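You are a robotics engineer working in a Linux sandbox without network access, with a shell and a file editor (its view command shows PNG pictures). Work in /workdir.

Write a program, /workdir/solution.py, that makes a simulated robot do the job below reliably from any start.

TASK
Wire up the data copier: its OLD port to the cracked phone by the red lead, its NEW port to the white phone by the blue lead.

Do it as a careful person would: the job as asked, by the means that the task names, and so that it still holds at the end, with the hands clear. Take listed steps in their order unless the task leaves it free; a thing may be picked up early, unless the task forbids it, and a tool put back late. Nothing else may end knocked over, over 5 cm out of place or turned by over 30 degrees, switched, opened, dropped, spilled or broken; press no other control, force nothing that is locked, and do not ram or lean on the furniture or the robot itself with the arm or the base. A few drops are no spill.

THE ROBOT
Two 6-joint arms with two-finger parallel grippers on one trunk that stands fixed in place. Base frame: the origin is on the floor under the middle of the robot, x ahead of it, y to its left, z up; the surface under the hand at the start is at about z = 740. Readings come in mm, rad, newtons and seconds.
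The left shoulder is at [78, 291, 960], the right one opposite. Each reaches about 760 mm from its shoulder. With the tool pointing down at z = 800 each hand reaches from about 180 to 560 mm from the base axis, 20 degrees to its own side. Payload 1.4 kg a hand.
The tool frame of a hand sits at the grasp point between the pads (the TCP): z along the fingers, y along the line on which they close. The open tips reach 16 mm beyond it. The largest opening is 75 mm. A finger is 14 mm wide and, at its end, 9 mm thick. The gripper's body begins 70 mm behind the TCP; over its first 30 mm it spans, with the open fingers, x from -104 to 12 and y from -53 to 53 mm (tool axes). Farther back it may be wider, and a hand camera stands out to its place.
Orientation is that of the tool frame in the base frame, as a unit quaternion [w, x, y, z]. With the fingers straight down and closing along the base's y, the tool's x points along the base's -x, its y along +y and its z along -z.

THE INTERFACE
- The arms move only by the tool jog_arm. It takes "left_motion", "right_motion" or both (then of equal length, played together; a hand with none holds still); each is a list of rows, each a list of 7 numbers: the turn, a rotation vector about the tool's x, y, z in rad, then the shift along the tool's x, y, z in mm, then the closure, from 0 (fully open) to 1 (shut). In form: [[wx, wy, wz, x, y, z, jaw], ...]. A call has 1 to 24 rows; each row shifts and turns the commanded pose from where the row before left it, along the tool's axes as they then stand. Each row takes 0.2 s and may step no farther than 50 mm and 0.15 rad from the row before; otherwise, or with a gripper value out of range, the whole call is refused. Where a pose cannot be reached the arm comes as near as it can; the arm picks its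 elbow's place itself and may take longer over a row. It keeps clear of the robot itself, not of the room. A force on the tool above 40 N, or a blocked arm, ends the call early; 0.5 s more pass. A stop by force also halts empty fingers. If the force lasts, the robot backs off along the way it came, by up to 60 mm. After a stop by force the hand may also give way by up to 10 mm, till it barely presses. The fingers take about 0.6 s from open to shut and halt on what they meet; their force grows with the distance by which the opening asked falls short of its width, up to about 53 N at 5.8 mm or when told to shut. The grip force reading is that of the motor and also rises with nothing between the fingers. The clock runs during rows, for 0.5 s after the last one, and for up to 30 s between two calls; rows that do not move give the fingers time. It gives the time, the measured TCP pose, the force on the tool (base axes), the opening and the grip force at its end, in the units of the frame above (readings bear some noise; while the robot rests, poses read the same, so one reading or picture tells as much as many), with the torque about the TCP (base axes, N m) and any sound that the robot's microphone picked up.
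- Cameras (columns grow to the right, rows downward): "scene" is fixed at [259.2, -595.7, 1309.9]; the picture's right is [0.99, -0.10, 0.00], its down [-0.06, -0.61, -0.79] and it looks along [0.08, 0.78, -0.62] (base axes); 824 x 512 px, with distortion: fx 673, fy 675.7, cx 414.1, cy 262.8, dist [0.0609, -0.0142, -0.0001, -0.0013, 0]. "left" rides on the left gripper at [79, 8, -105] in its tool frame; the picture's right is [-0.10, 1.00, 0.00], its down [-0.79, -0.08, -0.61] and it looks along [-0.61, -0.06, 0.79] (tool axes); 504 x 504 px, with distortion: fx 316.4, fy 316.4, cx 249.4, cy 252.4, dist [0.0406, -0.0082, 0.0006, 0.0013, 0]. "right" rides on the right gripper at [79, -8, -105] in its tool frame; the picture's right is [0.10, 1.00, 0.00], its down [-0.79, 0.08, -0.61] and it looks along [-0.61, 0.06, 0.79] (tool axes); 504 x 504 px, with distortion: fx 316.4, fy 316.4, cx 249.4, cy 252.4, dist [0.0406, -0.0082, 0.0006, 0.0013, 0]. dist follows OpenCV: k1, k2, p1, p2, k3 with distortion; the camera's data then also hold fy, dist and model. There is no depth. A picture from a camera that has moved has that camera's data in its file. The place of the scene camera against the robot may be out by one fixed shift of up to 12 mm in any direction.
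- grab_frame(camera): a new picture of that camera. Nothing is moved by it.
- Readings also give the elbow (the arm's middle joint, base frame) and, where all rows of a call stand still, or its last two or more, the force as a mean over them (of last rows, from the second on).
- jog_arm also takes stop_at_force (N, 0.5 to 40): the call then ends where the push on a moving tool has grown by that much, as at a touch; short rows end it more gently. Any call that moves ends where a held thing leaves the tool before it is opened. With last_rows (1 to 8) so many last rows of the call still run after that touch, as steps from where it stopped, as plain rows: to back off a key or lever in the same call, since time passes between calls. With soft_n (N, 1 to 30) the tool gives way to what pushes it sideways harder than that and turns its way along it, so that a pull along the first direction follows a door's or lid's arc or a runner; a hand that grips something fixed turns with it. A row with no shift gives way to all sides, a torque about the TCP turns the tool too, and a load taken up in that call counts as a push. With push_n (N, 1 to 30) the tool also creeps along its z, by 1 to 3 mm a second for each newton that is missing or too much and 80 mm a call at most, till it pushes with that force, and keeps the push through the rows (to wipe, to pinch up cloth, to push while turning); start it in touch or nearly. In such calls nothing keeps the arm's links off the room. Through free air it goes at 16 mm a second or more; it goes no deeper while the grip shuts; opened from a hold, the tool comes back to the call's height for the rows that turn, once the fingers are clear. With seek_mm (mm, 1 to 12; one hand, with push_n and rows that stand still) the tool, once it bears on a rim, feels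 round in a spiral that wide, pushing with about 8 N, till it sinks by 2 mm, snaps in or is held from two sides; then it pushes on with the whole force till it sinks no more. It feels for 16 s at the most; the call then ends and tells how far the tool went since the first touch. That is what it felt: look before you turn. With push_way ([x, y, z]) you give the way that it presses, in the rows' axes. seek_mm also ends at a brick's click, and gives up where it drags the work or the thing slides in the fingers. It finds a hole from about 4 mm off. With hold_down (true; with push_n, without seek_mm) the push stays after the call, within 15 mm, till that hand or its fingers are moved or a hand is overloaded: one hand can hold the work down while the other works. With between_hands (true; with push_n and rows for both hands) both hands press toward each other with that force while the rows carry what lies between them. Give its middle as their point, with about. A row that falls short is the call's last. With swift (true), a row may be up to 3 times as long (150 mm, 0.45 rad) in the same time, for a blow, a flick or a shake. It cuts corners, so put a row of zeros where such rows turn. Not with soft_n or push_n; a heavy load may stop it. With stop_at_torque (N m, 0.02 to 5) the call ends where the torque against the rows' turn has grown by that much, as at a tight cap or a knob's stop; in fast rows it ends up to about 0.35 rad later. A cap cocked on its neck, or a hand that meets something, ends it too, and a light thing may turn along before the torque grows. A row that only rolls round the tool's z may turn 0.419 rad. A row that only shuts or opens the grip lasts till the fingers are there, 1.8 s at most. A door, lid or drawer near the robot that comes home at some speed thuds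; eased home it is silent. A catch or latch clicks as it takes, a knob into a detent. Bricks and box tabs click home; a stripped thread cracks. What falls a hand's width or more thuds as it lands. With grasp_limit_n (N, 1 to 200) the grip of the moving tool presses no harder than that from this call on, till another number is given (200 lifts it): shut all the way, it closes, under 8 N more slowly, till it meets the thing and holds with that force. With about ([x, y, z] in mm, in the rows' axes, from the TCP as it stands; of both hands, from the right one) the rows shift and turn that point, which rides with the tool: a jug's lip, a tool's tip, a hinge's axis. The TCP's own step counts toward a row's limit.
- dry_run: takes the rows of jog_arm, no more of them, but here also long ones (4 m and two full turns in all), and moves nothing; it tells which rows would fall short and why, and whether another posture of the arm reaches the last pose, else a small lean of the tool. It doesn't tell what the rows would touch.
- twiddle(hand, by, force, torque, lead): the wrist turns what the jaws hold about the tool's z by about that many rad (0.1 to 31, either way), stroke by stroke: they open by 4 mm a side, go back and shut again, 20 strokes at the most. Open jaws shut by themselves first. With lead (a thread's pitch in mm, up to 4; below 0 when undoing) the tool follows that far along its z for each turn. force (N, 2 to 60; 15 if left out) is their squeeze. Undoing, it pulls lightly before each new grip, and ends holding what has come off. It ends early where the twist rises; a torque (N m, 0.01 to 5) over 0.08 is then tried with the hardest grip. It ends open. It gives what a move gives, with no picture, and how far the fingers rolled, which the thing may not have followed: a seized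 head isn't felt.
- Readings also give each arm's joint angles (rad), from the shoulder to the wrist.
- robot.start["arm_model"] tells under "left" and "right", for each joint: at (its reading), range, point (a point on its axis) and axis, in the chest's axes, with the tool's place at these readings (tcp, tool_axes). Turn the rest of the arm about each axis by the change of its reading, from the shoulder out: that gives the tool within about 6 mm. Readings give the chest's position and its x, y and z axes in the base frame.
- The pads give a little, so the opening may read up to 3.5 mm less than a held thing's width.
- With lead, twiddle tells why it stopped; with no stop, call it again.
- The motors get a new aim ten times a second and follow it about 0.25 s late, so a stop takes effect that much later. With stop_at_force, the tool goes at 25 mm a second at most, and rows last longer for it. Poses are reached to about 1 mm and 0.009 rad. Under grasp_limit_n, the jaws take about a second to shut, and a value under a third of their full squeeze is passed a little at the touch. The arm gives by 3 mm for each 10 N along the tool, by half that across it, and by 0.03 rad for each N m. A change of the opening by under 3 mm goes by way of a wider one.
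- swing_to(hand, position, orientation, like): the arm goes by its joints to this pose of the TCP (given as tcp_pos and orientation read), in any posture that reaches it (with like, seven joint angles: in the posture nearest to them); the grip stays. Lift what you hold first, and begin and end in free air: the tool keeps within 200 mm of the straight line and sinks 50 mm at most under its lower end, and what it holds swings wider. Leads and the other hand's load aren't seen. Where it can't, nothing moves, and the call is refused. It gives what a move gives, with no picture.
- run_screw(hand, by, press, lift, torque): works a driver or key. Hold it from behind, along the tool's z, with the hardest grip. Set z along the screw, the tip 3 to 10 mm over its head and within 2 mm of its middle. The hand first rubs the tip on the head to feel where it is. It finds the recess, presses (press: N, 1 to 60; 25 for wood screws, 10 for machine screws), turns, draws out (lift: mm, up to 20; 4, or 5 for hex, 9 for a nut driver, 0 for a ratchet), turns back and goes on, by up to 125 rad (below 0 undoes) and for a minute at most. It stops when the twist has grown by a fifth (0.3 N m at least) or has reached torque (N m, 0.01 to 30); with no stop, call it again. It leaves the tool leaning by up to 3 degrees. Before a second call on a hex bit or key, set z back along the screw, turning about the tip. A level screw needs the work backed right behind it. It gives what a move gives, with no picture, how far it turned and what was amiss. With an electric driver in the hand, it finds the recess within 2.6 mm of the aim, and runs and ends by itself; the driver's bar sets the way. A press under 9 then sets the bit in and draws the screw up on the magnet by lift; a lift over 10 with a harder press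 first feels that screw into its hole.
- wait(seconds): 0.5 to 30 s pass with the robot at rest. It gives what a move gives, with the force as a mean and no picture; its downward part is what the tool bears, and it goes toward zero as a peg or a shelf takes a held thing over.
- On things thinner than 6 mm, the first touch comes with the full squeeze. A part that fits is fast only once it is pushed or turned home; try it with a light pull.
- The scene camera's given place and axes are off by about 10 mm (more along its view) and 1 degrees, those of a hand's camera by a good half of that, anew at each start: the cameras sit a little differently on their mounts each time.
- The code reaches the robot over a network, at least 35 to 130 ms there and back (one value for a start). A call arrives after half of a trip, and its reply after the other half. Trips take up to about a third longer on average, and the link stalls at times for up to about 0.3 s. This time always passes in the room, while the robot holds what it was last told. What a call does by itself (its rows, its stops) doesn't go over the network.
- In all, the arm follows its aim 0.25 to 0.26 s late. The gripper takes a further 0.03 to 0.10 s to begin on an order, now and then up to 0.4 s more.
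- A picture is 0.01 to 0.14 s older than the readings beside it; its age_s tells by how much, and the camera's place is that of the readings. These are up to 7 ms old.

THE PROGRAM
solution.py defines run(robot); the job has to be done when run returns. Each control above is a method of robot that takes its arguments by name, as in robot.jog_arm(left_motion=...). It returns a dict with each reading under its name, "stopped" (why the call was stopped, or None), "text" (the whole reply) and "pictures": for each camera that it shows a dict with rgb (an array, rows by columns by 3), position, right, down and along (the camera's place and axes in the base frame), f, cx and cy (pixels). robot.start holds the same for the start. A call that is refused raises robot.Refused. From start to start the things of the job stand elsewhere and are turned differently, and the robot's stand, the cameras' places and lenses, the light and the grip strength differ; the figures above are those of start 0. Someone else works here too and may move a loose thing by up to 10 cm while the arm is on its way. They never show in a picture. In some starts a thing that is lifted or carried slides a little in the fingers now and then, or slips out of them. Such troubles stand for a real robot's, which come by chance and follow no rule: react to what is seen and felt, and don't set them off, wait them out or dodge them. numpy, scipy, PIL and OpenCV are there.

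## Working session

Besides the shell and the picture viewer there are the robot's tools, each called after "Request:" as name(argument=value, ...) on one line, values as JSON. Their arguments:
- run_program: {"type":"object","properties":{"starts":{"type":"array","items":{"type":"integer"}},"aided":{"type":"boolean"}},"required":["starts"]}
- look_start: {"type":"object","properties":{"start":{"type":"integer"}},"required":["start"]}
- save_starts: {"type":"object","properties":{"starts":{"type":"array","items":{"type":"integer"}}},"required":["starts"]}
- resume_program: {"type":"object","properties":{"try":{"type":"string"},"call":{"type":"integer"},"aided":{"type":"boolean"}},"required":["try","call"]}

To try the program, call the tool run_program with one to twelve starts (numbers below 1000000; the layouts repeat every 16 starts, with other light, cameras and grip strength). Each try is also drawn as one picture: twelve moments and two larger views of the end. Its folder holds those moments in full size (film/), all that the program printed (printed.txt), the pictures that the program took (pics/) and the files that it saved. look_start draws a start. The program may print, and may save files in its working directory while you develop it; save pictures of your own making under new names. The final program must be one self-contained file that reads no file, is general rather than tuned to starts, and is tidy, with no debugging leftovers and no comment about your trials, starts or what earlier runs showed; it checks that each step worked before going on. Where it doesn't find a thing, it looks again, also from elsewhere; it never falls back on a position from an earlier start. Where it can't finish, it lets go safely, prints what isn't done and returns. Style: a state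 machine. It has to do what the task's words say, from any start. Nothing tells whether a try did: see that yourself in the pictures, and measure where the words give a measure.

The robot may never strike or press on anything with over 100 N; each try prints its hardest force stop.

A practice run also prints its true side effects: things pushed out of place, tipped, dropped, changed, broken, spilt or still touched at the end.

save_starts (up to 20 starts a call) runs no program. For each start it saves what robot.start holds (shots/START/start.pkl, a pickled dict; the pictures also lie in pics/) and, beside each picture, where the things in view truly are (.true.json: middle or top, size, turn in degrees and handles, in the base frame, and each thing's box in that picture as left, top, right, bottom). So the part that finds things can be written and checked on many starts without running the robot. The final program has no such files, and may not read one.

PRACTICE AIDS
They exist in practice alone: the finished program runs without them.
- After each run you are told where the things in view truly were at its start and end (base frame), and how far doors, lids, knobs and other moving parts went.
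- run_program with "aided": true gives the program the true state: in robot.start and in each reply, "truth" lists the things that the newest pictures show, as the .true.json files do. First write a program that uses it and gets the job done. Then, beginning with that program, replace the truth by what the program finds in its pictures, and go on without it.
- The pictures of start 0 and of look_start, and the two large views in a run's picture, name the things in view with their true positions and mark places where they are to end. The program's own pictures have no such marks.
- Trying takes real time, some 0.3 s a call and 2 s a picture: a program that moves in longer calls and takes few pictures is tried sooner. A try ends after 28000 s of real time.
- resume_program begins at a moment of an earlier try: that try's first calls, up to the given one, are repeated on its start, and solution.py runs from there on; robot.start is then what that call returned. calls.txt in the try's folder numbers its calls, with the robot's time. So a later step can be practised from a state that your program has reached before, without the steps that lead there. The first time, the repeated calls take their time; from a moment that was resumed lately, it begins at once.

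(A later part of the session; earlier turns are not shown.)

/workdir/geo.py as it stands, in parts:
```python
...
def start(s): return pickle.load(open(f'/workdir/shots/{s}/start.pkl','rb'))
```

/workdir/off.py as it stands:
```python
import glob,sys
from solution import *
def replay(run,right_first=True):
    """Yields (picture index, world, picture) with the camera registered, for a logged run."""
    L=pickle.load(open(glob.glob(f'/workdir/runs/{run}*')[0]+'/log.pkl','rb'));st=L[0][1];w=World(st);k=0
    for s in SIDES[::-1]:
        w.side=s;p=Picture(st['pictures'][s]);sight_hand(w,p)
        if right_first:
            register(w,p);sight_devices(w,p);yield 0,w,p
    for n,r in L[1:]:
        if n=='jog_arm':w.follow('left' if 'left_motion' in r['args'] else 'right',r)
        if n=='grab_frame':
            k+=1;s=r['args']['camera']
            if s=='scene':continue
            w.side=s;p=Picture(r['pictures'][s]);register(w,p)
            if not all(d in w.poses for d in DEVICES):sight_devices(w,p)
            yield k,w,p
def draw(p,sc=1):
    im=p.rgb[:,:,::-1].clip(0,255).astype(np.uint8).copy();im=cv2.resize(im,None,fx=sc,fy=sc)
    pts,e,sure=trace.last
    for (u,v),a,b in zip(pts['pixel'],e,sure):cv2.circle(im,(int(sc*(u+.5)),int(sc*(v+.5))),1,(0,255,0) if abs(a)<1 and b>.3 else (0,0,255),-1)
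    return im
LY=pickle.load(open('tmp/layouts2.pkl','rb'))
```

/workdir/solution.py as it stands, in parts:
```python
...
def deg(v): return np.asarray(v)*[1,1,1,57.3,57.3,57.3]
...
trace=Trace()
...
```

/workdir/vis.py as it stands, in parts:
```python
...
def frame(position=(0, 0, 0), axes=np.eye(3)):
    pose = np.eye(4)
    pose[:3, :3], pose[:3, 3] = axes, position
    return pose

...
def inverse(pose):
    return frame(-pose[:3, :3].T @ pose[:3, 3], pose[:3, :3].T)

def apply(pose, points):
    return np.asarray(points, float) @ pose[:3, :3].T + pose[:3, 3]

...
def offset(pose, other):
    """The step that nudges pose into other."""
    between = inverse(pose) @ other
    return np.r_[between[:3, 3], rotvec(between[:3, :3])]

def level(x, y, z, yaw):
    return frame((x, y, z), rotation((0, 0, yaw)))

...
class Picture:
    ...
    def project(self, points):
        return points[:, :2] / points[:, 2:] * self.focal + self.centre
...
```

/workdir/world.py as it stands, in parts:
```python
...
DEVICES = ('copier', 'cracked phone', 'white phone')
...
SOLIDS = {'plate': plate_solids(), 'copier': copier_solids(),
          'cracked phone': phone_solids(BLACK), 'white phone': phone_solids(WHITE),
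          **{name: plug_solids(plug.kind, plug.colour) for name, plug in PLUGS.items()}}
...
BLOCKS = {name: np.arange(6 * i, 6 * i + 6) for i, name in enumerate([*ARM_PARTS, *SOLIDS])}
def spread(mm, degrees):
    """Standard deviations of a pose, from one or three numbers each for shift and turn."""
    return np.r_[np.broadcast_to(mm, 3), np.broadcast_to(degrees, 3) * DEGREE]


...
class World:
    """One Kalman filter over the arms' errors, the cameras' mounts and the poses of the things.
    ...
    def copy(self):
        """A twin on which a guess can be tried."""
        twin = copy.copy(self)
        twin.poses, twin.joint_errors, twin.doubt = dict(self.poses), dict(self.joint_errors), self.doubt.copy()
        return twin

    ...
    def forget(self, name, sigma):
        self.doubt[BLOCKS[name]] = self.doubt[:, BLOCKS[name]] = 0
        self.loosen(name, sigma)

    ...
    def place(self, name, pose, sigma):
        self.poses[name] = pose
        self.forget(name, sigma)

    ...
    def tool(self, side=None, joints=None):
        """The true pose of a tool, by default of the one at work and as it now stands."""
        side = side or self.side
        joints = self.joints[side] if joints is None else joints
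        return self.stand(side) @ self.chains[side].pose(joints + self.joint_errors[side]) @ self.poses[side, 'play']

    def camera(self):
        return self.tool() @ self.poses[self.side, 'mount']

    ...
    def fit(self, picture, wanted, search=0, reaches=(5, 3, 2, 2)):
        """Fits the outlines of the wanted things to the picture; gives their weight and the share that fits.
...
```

View /workdir/tmp/a.png

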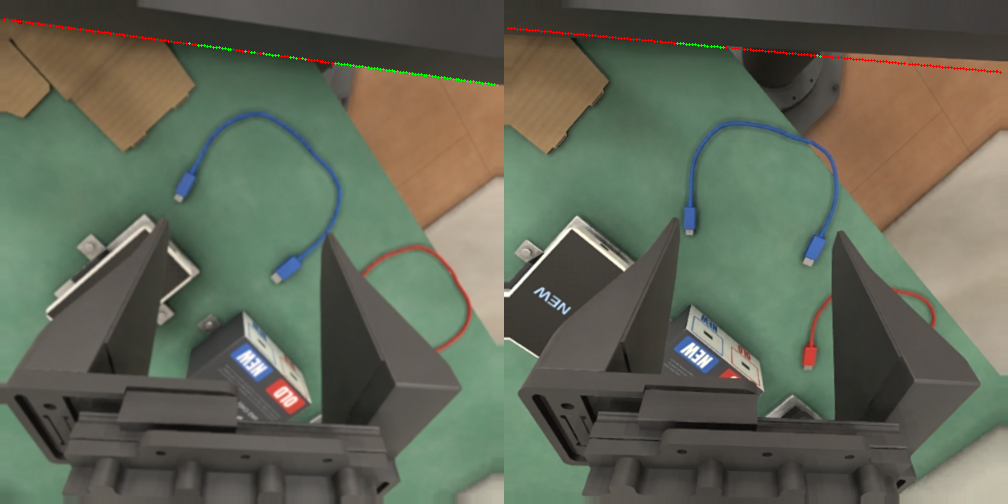

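```bash
cd /workdir; cat > t25.py <<'E'
from off import *
ims=[]
for run,lay in (('019_start14',14),('019_start9',9)):
  for k,w,p in replay(run):
    if k==1:
        print(trace.fit)
        O=level(*LY[lay]['O'],740,-np.pi/4)
        im=p.rgb[:,:,::-1].clip(0,255).astype(np.uint8).copy();im=(255*(im/255)**.6).astype(np.uint8)
        for C,col in ((O@inverse(w.poses['copier'])@w.camera(),(0,255,0)),(w.camera(),(0,0,255))):
          print(C[:3,3])
          for z in (858,918):
            pts=np.array([(159,y,z) for y in range(-420,420,10)]);q=apply(inverse(C),pts)
            for u,v in p.project(q[q[:,2]>10]):cv2.circle(im,(int(u),int(v)),1,col,-1)
        ims.append(im[:250])
cv2.imwrite('tmp/a.png',cv2.resize(np.hstack(ims),None,fx=1.5,fy=1.5))
E
python3 t25.py | grep -vE "^(hand|copier|crack|white)"
```

```text
(27, 196, 0.81)
[ 245.2 -136.  1102.8]
[ 241.3 -135.7 1102.8]
(8, 183, 0.94)
[ 241.3 -129.8 1105.3]
[ 238.2 -123.3 1105.3]
```

View /workdir/tmp/a.png

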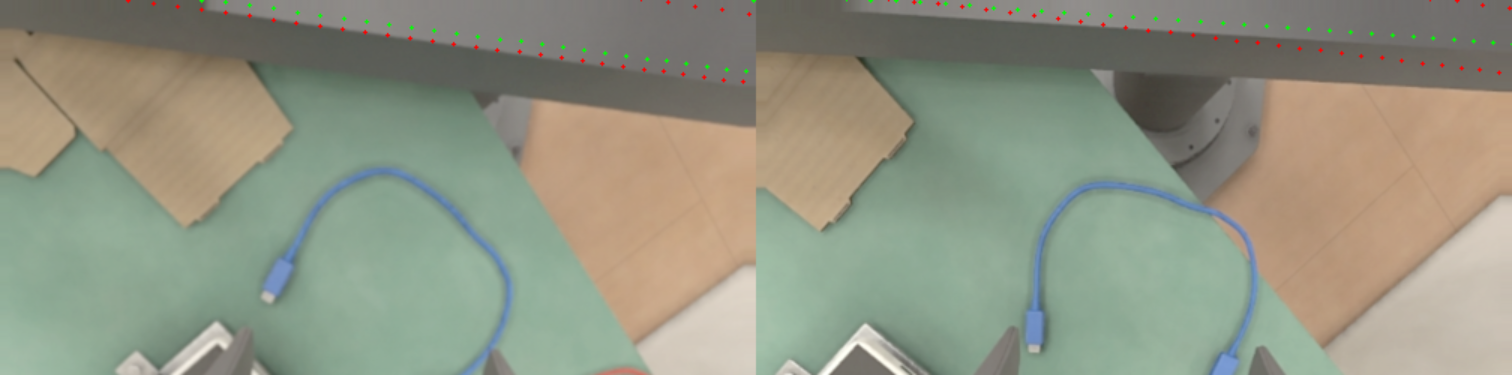

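```bash
cd /workdir; cat > t26.py <<'E'
from off import *
ims=[]
for s in (0,6,9,14,13,3):
    st=pickle.load(open(f'shots/{s}/start.pkl','rb'));p=Picture(st['pictures']['scene']);C=p.told
    im=cv2.undistort(st['pictures']['scene']['rgb'][:,:,::-1],np.array([[p.focal[0],0,p.centre[0]],[0,p.focal[1],p.centre[1]],[0,0,1]]),np.array(st['pictures']['scene']['dist']));im=(255*(im/255)**.6).astype(np.uint8)
    print(s,C[:3,3])
    for z in (858,918):
        pts=np.array([(159,y,z) for y in range(-420,420,15)]);q=apply(inverse(C),pts)
        for u,v in p.project(q[q[:,2]>10]):cv2.circle(im,(int(u),int(v)),2,(0,255,0),-1)
    O=level(*LY[s]['O'],740,-np.pi/4)
    for u,v in p.project(apply(inverse(C)@O,SOLIDS['copier'][0].vertices)):cv2.circle(im,(int(u),int(v)),2,(0,0,255),-1)
    ims.append(cv2.resize(im,(660,410)))
cv2.imwrite('tmp/a.png',np.vstack([np.hstack(ims[:3]),np.hstack(ims[3:])]))
for run in ('019_start14','019_start9'):
    L=pickle.load(open(f'runs/{run}/log.pkl','rb'));print(L[3][1]['pictures']['right']['position'],L[2][1]['right_tcp_pos'],L[2][1]['right_joint angles'])
E
python3 t26.py
```

```text
0 [ 259.2 -595.7 1309.9]
6 [ 300.5  -44.8 1668.4]
9 [ 364.1 -585.2 1375.3]
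14 [  -3.8  661.2 1083.7]
13 [ 424.9 -545.2 1423. ]
3 [ 903.  -170.3 1427.4]
[ 239.6 -130.6 1089.1] [283.7, -120.2, 964.5] [0.511, 0.426, 0.0, 1.454, 1.518, 1.405, 0.475]
[ 238.6 -129.6 1093.7] [286.4, -103.6, 973.7] [0.518, 0.393, 0.0, 1.457, 1.473, 1.33, 0.454]
```

View /workdir/tmp/a.png

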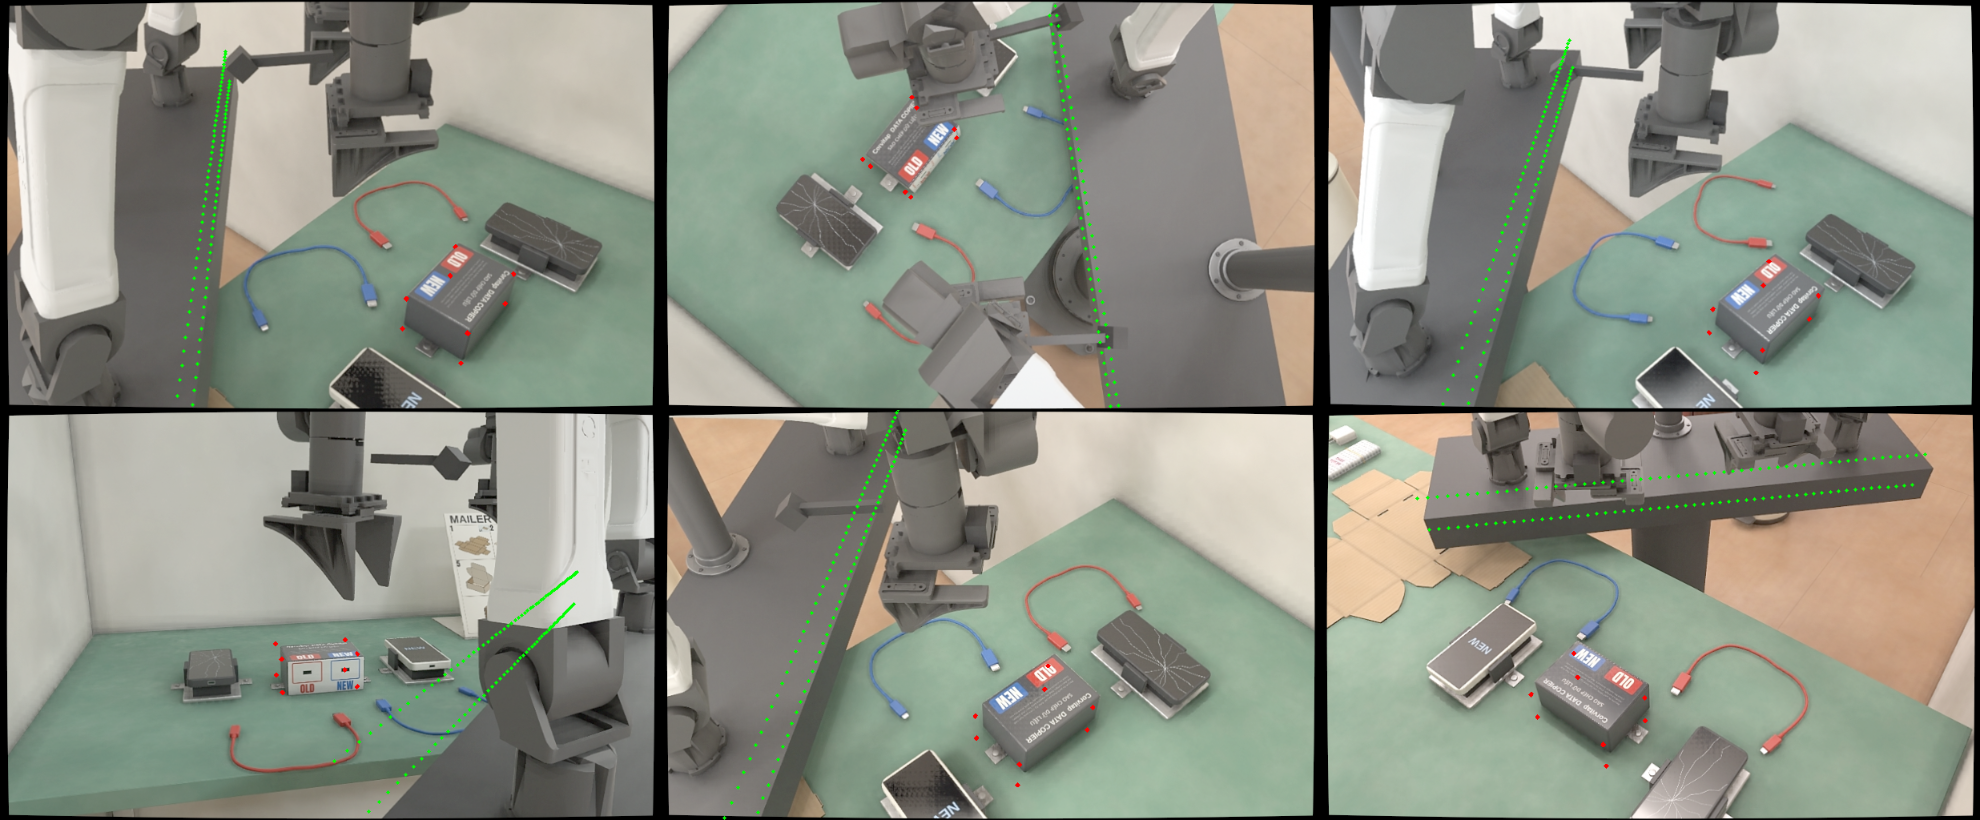

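```bash
cd /workdir; cat > t27.py <<'E'
from off import *
xs=np.arange(130,215,1.);zs=np.arange(830,945,1.);tot=np.zeros((len(zs),len(xs)));maps=[]
for s in [*range(16),*range(100,120)]:
    st=pickle.load(open(f'shots/{s}/start.pkl','rb'));p=Picture(st['pictures']['scene']);w=World(st)
    O=level(*LY[s%16]['O'],740,-np.pi/4)
    for n,y in zip(DEVICES,(0,185,-185)):w.place(n,O@frame((0,y,0)),spread((.7,.7,.01),.02))
    for part in ('joints','base','play'):w.forget(('right',part),np.full(6,1e-4))
    w.place(('right','mount'),inverse(w.tool())@p.told,spread(12,1.2));w.poses.pop('plate')
    w.scene=lambda w=w:(list(DEVICES),[(SOLIDS[n],w.poses[n]) for n in DEVICES])
    wt,sh=w.fit(p,DEVICES,30,(8,5,3,2,2))
    C=w.camera();sd=np.sqrt(np.diag(w.doubt)[BLOCKS['right','mount']])
    print(s,round(wt),round(sh,2),C[:3,3],deg(offset(p.told,C)),deg(sd))
    if sh<.6:continue
    g=np.log(p.rgb+10);gx,gy=cv2.Sobel(g,-1,1,0),cv2.Sobel(g,-1,0,1)
    ys=np.arange(-400,200,8.);X,Z,Y=np.meshgrid(xs,zs,ys)
    P=apply(inverse(C),np.stack([X,Y,Z],-1).reshape(-1,3));uv=p.project(P).reshape(len(zs)*len(xs),len(ys),2).astype(np.float32)
    d=uv[:,-1]-uv[:,len(ys)//2];n=np.c_[d[:,1],-d[:,0]]/np.linalg.norm(d,axis=1)[:,None]
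    a=cv2.remap(gx,uv,None,cv2.INTER_LINEAR)*n[:,0,None,None]+cv2.remap(gy,uv,None,cv2.INTER_LINEAR)*n[:,1,None,None]
    m=np.linalg.norm(a,axis=2).clip(0,.5).mean(1).reshape(len(zs),len(xs));m-=np.median(m);tot+=m/m.max();maps.append(m/m.max())
im=(255*(tot-tot.min())/np.ptp(tot)).astype(np.uint8)[::-1]
im=cv2.applyColorMap(cv2.resize(im,None,fx=6,fy=6),cv2.COLORMAP_JET)
for x in range(130,215,10):cv2.putText(im,str(x),(int((x-130)*6),im.shape[0]-5),0,.4,(255,255,255))
for z in range(840,945,10):cv2.putText(im,str(z),(0,int((944-z)*6)+6),0,.4,(255,255,255))
cv2.imwrite('tmp/a.png',im)
E
python3 t27.py | cut -c1-130 | head -40
```

```text
Traceback (most recent call last):
  File "/workdir/t27.py", line 4, in <module>
    st=pickle.load(open(f'shots/{s}/start.pkl','rb'));p=Picture(st['pictures']['scene']);w=World(st)
                                                                                           ~~~~~^^^^
  File "/workdir/solution.py", line 392, in __init__
    self.chains = {side: Chain(start, side) for side in SIDES}
                         ~~~~~^^^^^^^^^^^^^
  File "/workdir/solution.py", line 307, in __init__
    model = start['arm_model'][side]
            ~~~~~^^^^^^^^^^^^^
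KeyError: 'arm_model'
```

View /workdir/tmp/a.png

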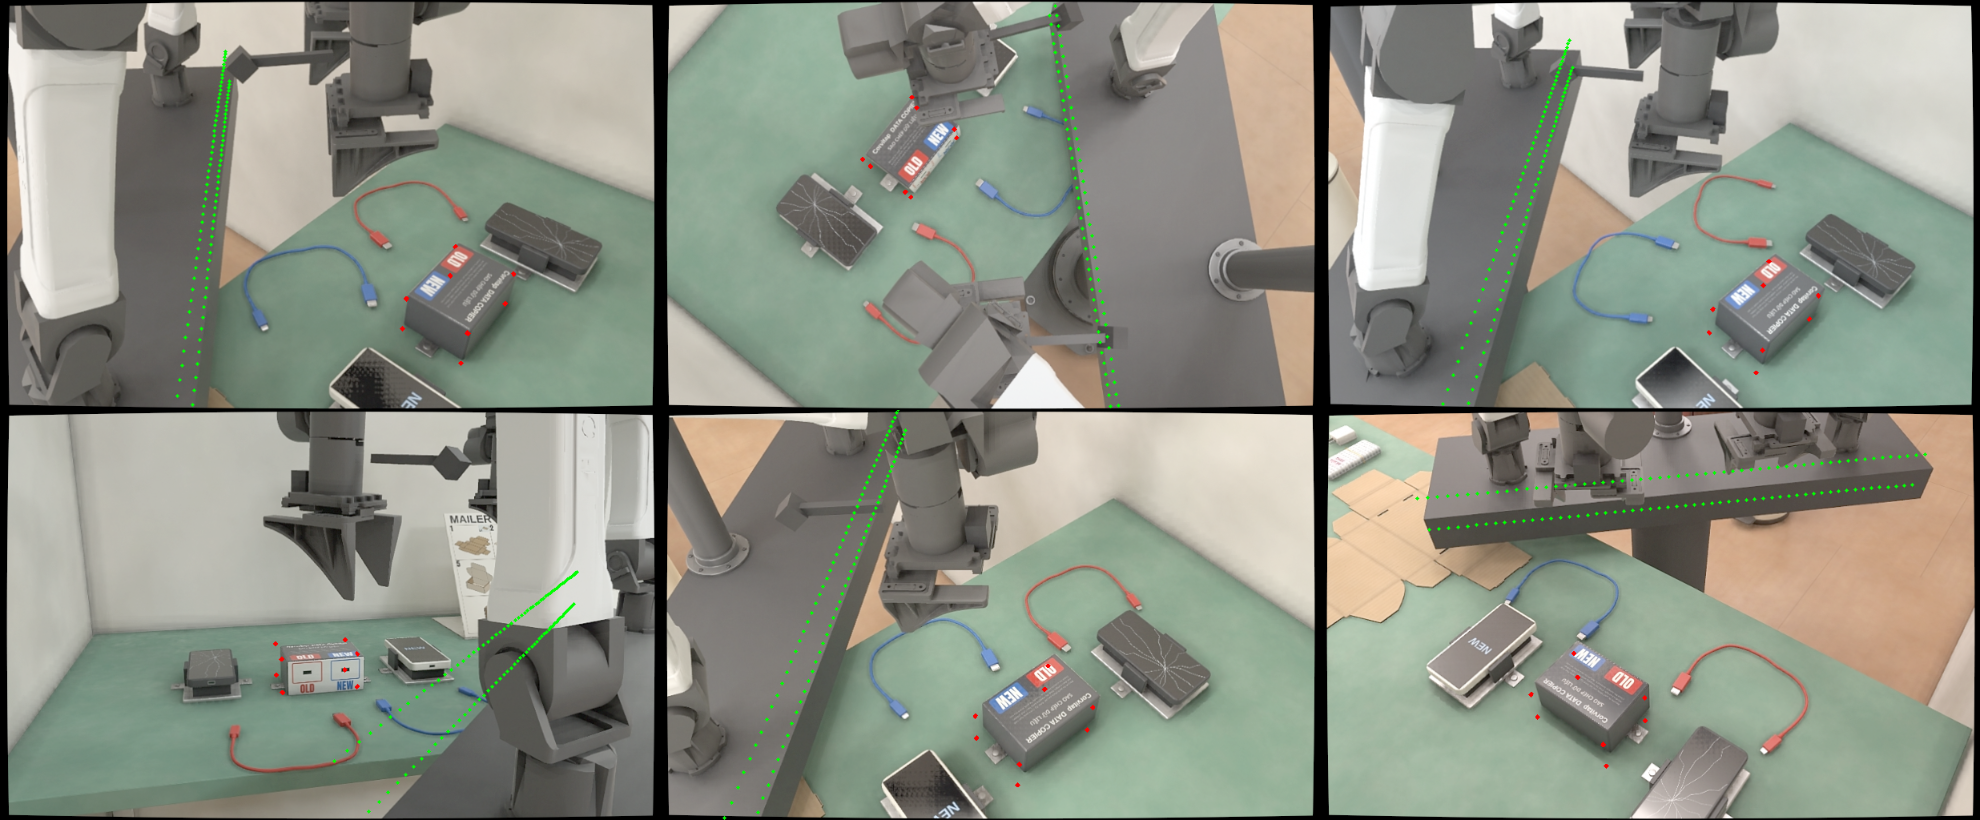

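```bash
cd /workdir; sed -i "s/;w=World(st)/;st['arm_model']=AM;w=World(st)/; s/^xs=/AM=pickle.load(open('runs\/006_start0\/log.pkl','rb'))[0][1]['arm_model']\nxs=/" t27.py; rm tmp/a.png; python3 t27.py | cut -c1-110 | head -40
```

```text
0 347 0.86 [ 258.7 -594.2 1303.4] [-0.7  4.2  5.2 -0.3 -0.2 -0.9] [2.9 2.4 1.9 0.2 0.2 0.1]
1 347 0.89 [ 273.5 -616.9 1393.6] [-7.2 -2.1 -2.9 -0.9 -0.4 -0.1] [3.7 3.  1.9 0.2 0.3 0.1]
2 317 0.88 [ 237.7 -602.3 1311.5] [ 4.2  1.4 15.9  0.5  0.8  0.4] [3.2 2.8 1.9 0.2 0.2 0.2]
3 462 0.74 [ 909.3 -173.9 1415.5] [-2.6 12.9  4.4 -0.5 -0.2  0.4] [3.2 3.  1.5 0.2 0.2 0.1]
4 586 0.62 [ 331.9  119.8 1630.2] [ 3.2  0.6 10.7  0.1 -0.9 -0. ] [4.2 4.2 2.  0.3 0.3 0.1]
5 444 0.52 [ 302.4  124.2 1751. ] [ 7.4 -0.9 -4.3 -0.3 -1.2  0.2] [5.8 6.3 2.4 0.4 0.3 0.1]
6 541 0.6 [ 301.1  -41.5 1659.4] [-0.2  4.3  8.6 -0.1 -0.3 -0.5] [4.8 5.5 2.1 0.3 0.3 0.1]
7 356 0.92 [ 365.7 -649.6 1347.4] [ 4.6  3.7 22.2  0.3 -0.6 -0.3] [3.3 2.8 1.9 0.2 0.3 0.1]
8 340 0.8 [ 769.1 -172.7 1518.7] [ 7.2  1.9 -7.   0.6 -0.8 -0.5] [4.5 4.7 2.2 0.3 0.3 0.1]
9 331 0.9 [ 357.7 -586.  1371.4] [-6.4  3.2  2.3 -0.8 -0.2 -0.3] [3.3 2.9 1.9 0.2 0.3 0.1]
10 413 0.88 [ 130.7 -648.9 1121.7] [-8.9  9.9 19.2 -0.1 -0.1  1.1] [2.1 1.1 1.2 0.1 0.2 0.1]
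11 475 0.77 [ 783.   -88.3 1513.1] [ 9.2  5.   5.5  0.   0.6 -0.3] [3.2 3.9 1.4 0.3 0.2 0.1]
12 401 0.89 [ 530.2 -464.2 1428.7] [-1.6  1.  18.8 -0.2  0.9 -0.1] [3.3 3.6 1.3 0.3 0.2 0.1]
13 397 0.87 [ 423.9 -549.1 1415.7] [-1.4  7.6  3.1 -0.8 -0.6 -0.1] [3.5 3.2 1.3 0.2 0.3 0.1]
14 519 0.94 [  12.1  659.2 1083.9] [-12.3  -2.7   9.9   0.    0.2   0. ] [3.1 2.1 1.7 0.1 0.2 0.1]
15 388 0.84 [ 180.7 -663.3 1274.2] [ 3.2  1.7  3.   0.  -0.5  0.4] [2.8 1.9 1.4 0.1 0.2 0.1]
100 383 0.85 [ 214.2 -665.2 1299.6] [-0.5  5.2 17.1  0.5  0.4  0.3] [3.  2.2 1.6 0.2 0.2 0.1]
101 385 0.88 [ 322.7 -568.3 1403.2] [ 5.   5.  -3.6  0.  -0.3 -0.4] [3.6 3.  1.8 0.2 0.3 0.1]
102 379 0.88 [ 461.8 -558.7 1481.3] [-7.   3.2  5.1  0.7  0.8 -0.7] [3.7 4.2 1.3 0.3 0.3 0.1]
103 409 0.87 [ 459.4 -631.7 1366.1] [ 9.9  6.8 25.1 -0.3 -0.7 -0.9] [3.2 2.8 1.4 0.2 0.2 0.1]
104 330 0.89 [ 164.1 -680.1 1303.1] [ 5.2 -1.3 -6.6  0.3 -0.7 -0.3] [2.9 2.5 2.  0.2 0.2 0.1]
105 438 0.77 [ 892.8 -189.  1447.5] [ 1.9  3.5 -5.6 -0.4 -0.1  0.5] [3.5 3.3 1.8 0.3 0.2 0.1]
106 421 0.86 [ 511.5 -466.8 1440.5] [ 0.9 12.9 16.8 -0.5  0.1  0.2] [3.3 3.5 1.4 0.3 0.2 0.1]
107 361 0.87 [ 446.3 -463.9 1489.5] [-1.  -0.3 -8.   0.4  0.1 -0.7] [4.  3.9 2.  0.3 0.3 0.1]
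108 343 0.89 [ 344.9 -568.4 1377.1] [ 2.6  8.4 -7.4  0.   0.6 -0.6] [3.4 2.9 1.7 0.2 0.2 0.1]
109 315 0.61 [ 159.5 -577.6 1300.8] [-11.1  18.9  30.9   0.9   1.3  -0.5] [3.8 3.3 2.7 0.3 0.3 0.2]
110 464 0.73 [ 838.5 -168.8 1458. ] [ 4.   1.8 -7.  -0.4  0.7  0. ] [3.1 3.8 1.4 0.3 0.2 0.1]
111 350 0.87 [ 227.2 -653.8 1340.8] [ -2.4   5.6 -17.2   0.6  -0.6   0.7] [3.1 2.4 1.5 0.2 0.2 0.1]
112 355 0.89 [ 305.7 -540.1 1405.2] [-3.3 -3.1 -8.8  0.3 -0.1  1.1] [3.5 3.  2.  0.2 0.3 0.1]
113 411 0.9 [ 420.4 -591.5 1408.2] [ 8.3  9.6 16.9 -0.6 -0.1  0.9] [3.5 3.  1.3 0.2 0.3 0.1]
114 397 0.85 [ 404.4 -556.9 1394. ] [-1.7  1.7  5.  -0.4  0.5 -0.1] [3.4 3.1 1.5 0.2 0.3 0.1]
115 401 0.87 [ 489.8 -568.2 1460.3] [ 0.6  3.8 17.  -0.2 -0.   0.5] [3.7 3.8 1.5 0.3 0.3 0.1]
116 391 0.83 [ 267.3 -646.7 1352.6] [ 2.1 11.2  7.3 -0.   0.6 -0.1] [3.2 2.6 1.5 0.2 0.2 0.1]
117 386 0.82 [ 454.  -543.8 1467.8] [ 1.5  4.8 -6.9  0.8  1.4 -0.4] [4.1 4.1 1.6 0.3 0.3 0.1]
118 316 0.86 [ 686.5 -363.7 1489.9] [-5.3 -3.1  7.9  0.9  0.3  0.1] [3.4 5.2 2.2 0.4 0.2 0.1]
119 454 0.81 [ 865.4 -244.8 1462.7] [-6.4  0.5 19.9  0.8 -0.5 -0.5] [3.3 3.4 1.6 0.3 0.2 0.1]
```

View /workdir/tmp/a.png

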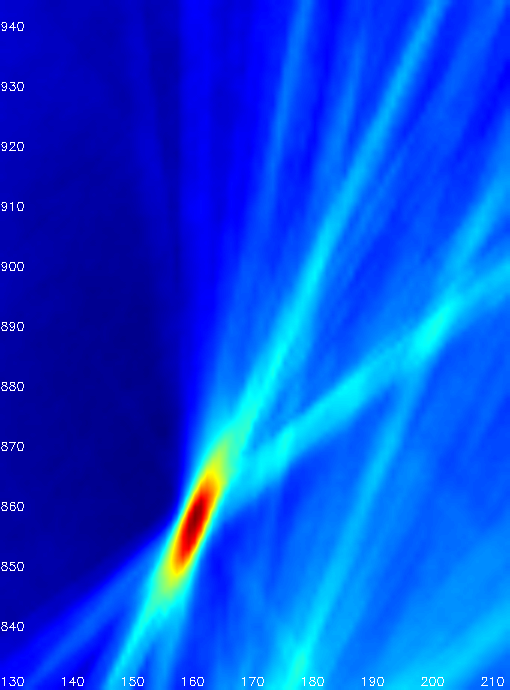

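```bash
cd /workdir; sed -i "s/zs=np.arange(830,945,1.)/zs=np.arange(770,885,1.)/; s/range(840,945,10)/range(780,885,10)/; s/(944-z)/(884-z)/" t27.py; cat >> t27.py <<'E'
for lo,hi in ((780,825),(835,880)):
    sub=tot[lo-770:hi-770];i,j=np.unravel_index(sub.argmax(),sub.shape);print('peak',xs[j],lo+i)
E
python3 t27.py | tail -2
```

```text
peak 162.0 794
peak 162.0 858
```

View /workdir/tmp/a.png

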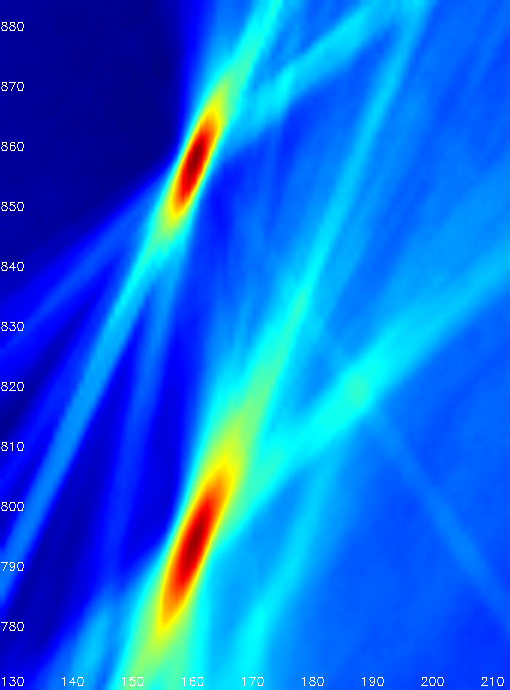

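```bash
cd /workdir
cat > t28.py <<'E'
from off import *
AM=pickle.load(open('runs/006_start0/log.pkl','rb'))[0][1]['arm_model']
ims=[]
for s in (3,6,105,118):
    st=pickle.load(open(f'shots/{s}/start.pkl','rb'));p=Picture(st['pictures']['scene']);st['arm_model']=AM;w=World(st)
    O=level(*LY[s%16]['O'],740,-np.pi/4)
    for n,y in zip(DEVICES,(0,185,-185)):w.place(n,O@frame((0,y,0)),spread((.7,.7,.01),.02))
    for part in ('joints','base','play'):w.forget(('right',part),np.full(6,1e-4))
    w.place(('right','mount'),inverse(w.tool())@p.told,spread(12,1.2));w.poses.pop('plate')
    w.scene=lambda w=w:(list(DEVICES),[(SOLIDS[n],w.poses[n]) for n in DEVICES])
    w.fit(p,DEVICES,30,(8,5,3,2,2));C=w.camera()
    im=p.rgb[:,:,::-1].clip(0,255).astype(np.uint8);im=cv2.resize((255*(im/255)**.6).astype(np.uint8),None,fx=2,fy=2)
    c=w.chains['right'].points[0]
    for z,col in ((858,(0,255,0)),(910,(0,255,255)),(960,(0,0,255))):
        pts=np.array([(c[0]+45*np.cos(a),c[1]+45*np.sin(a),z) for a in np.arange(0,6.28,.2)])
        for u,v in p.project(apply(inverse(C),pts)):cv2.circle(im,(int(2*u),int(2*v)),2,col,-1)
    u,v=(2*p.project(apply(inverse(C),[(c[0],c[1],910)]))[0]).astype(int)
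    im=cv2.copyMakeBorder(im,300,300,300,300,0);ims.append(im[v+100:v+500,u+120:u+480])
print(w.chains['right'].points,w.chains['left'].points[0])
cv2.imwrite('tmp/a.png',np.hstack(ims))
E
python3 t28.py
```

```text
[[  60.  -300.4  919.7]
 [  76.9 -289.7  960.6]
 [ 145.9 -246.  1211.7]
 [ 358.9 -111.2 1220.6]
 [ 391.5  -90.7 1146.1]
 [ 357.8 -112.2 1111.4]] [ 60.2 299.6 919.7]
```

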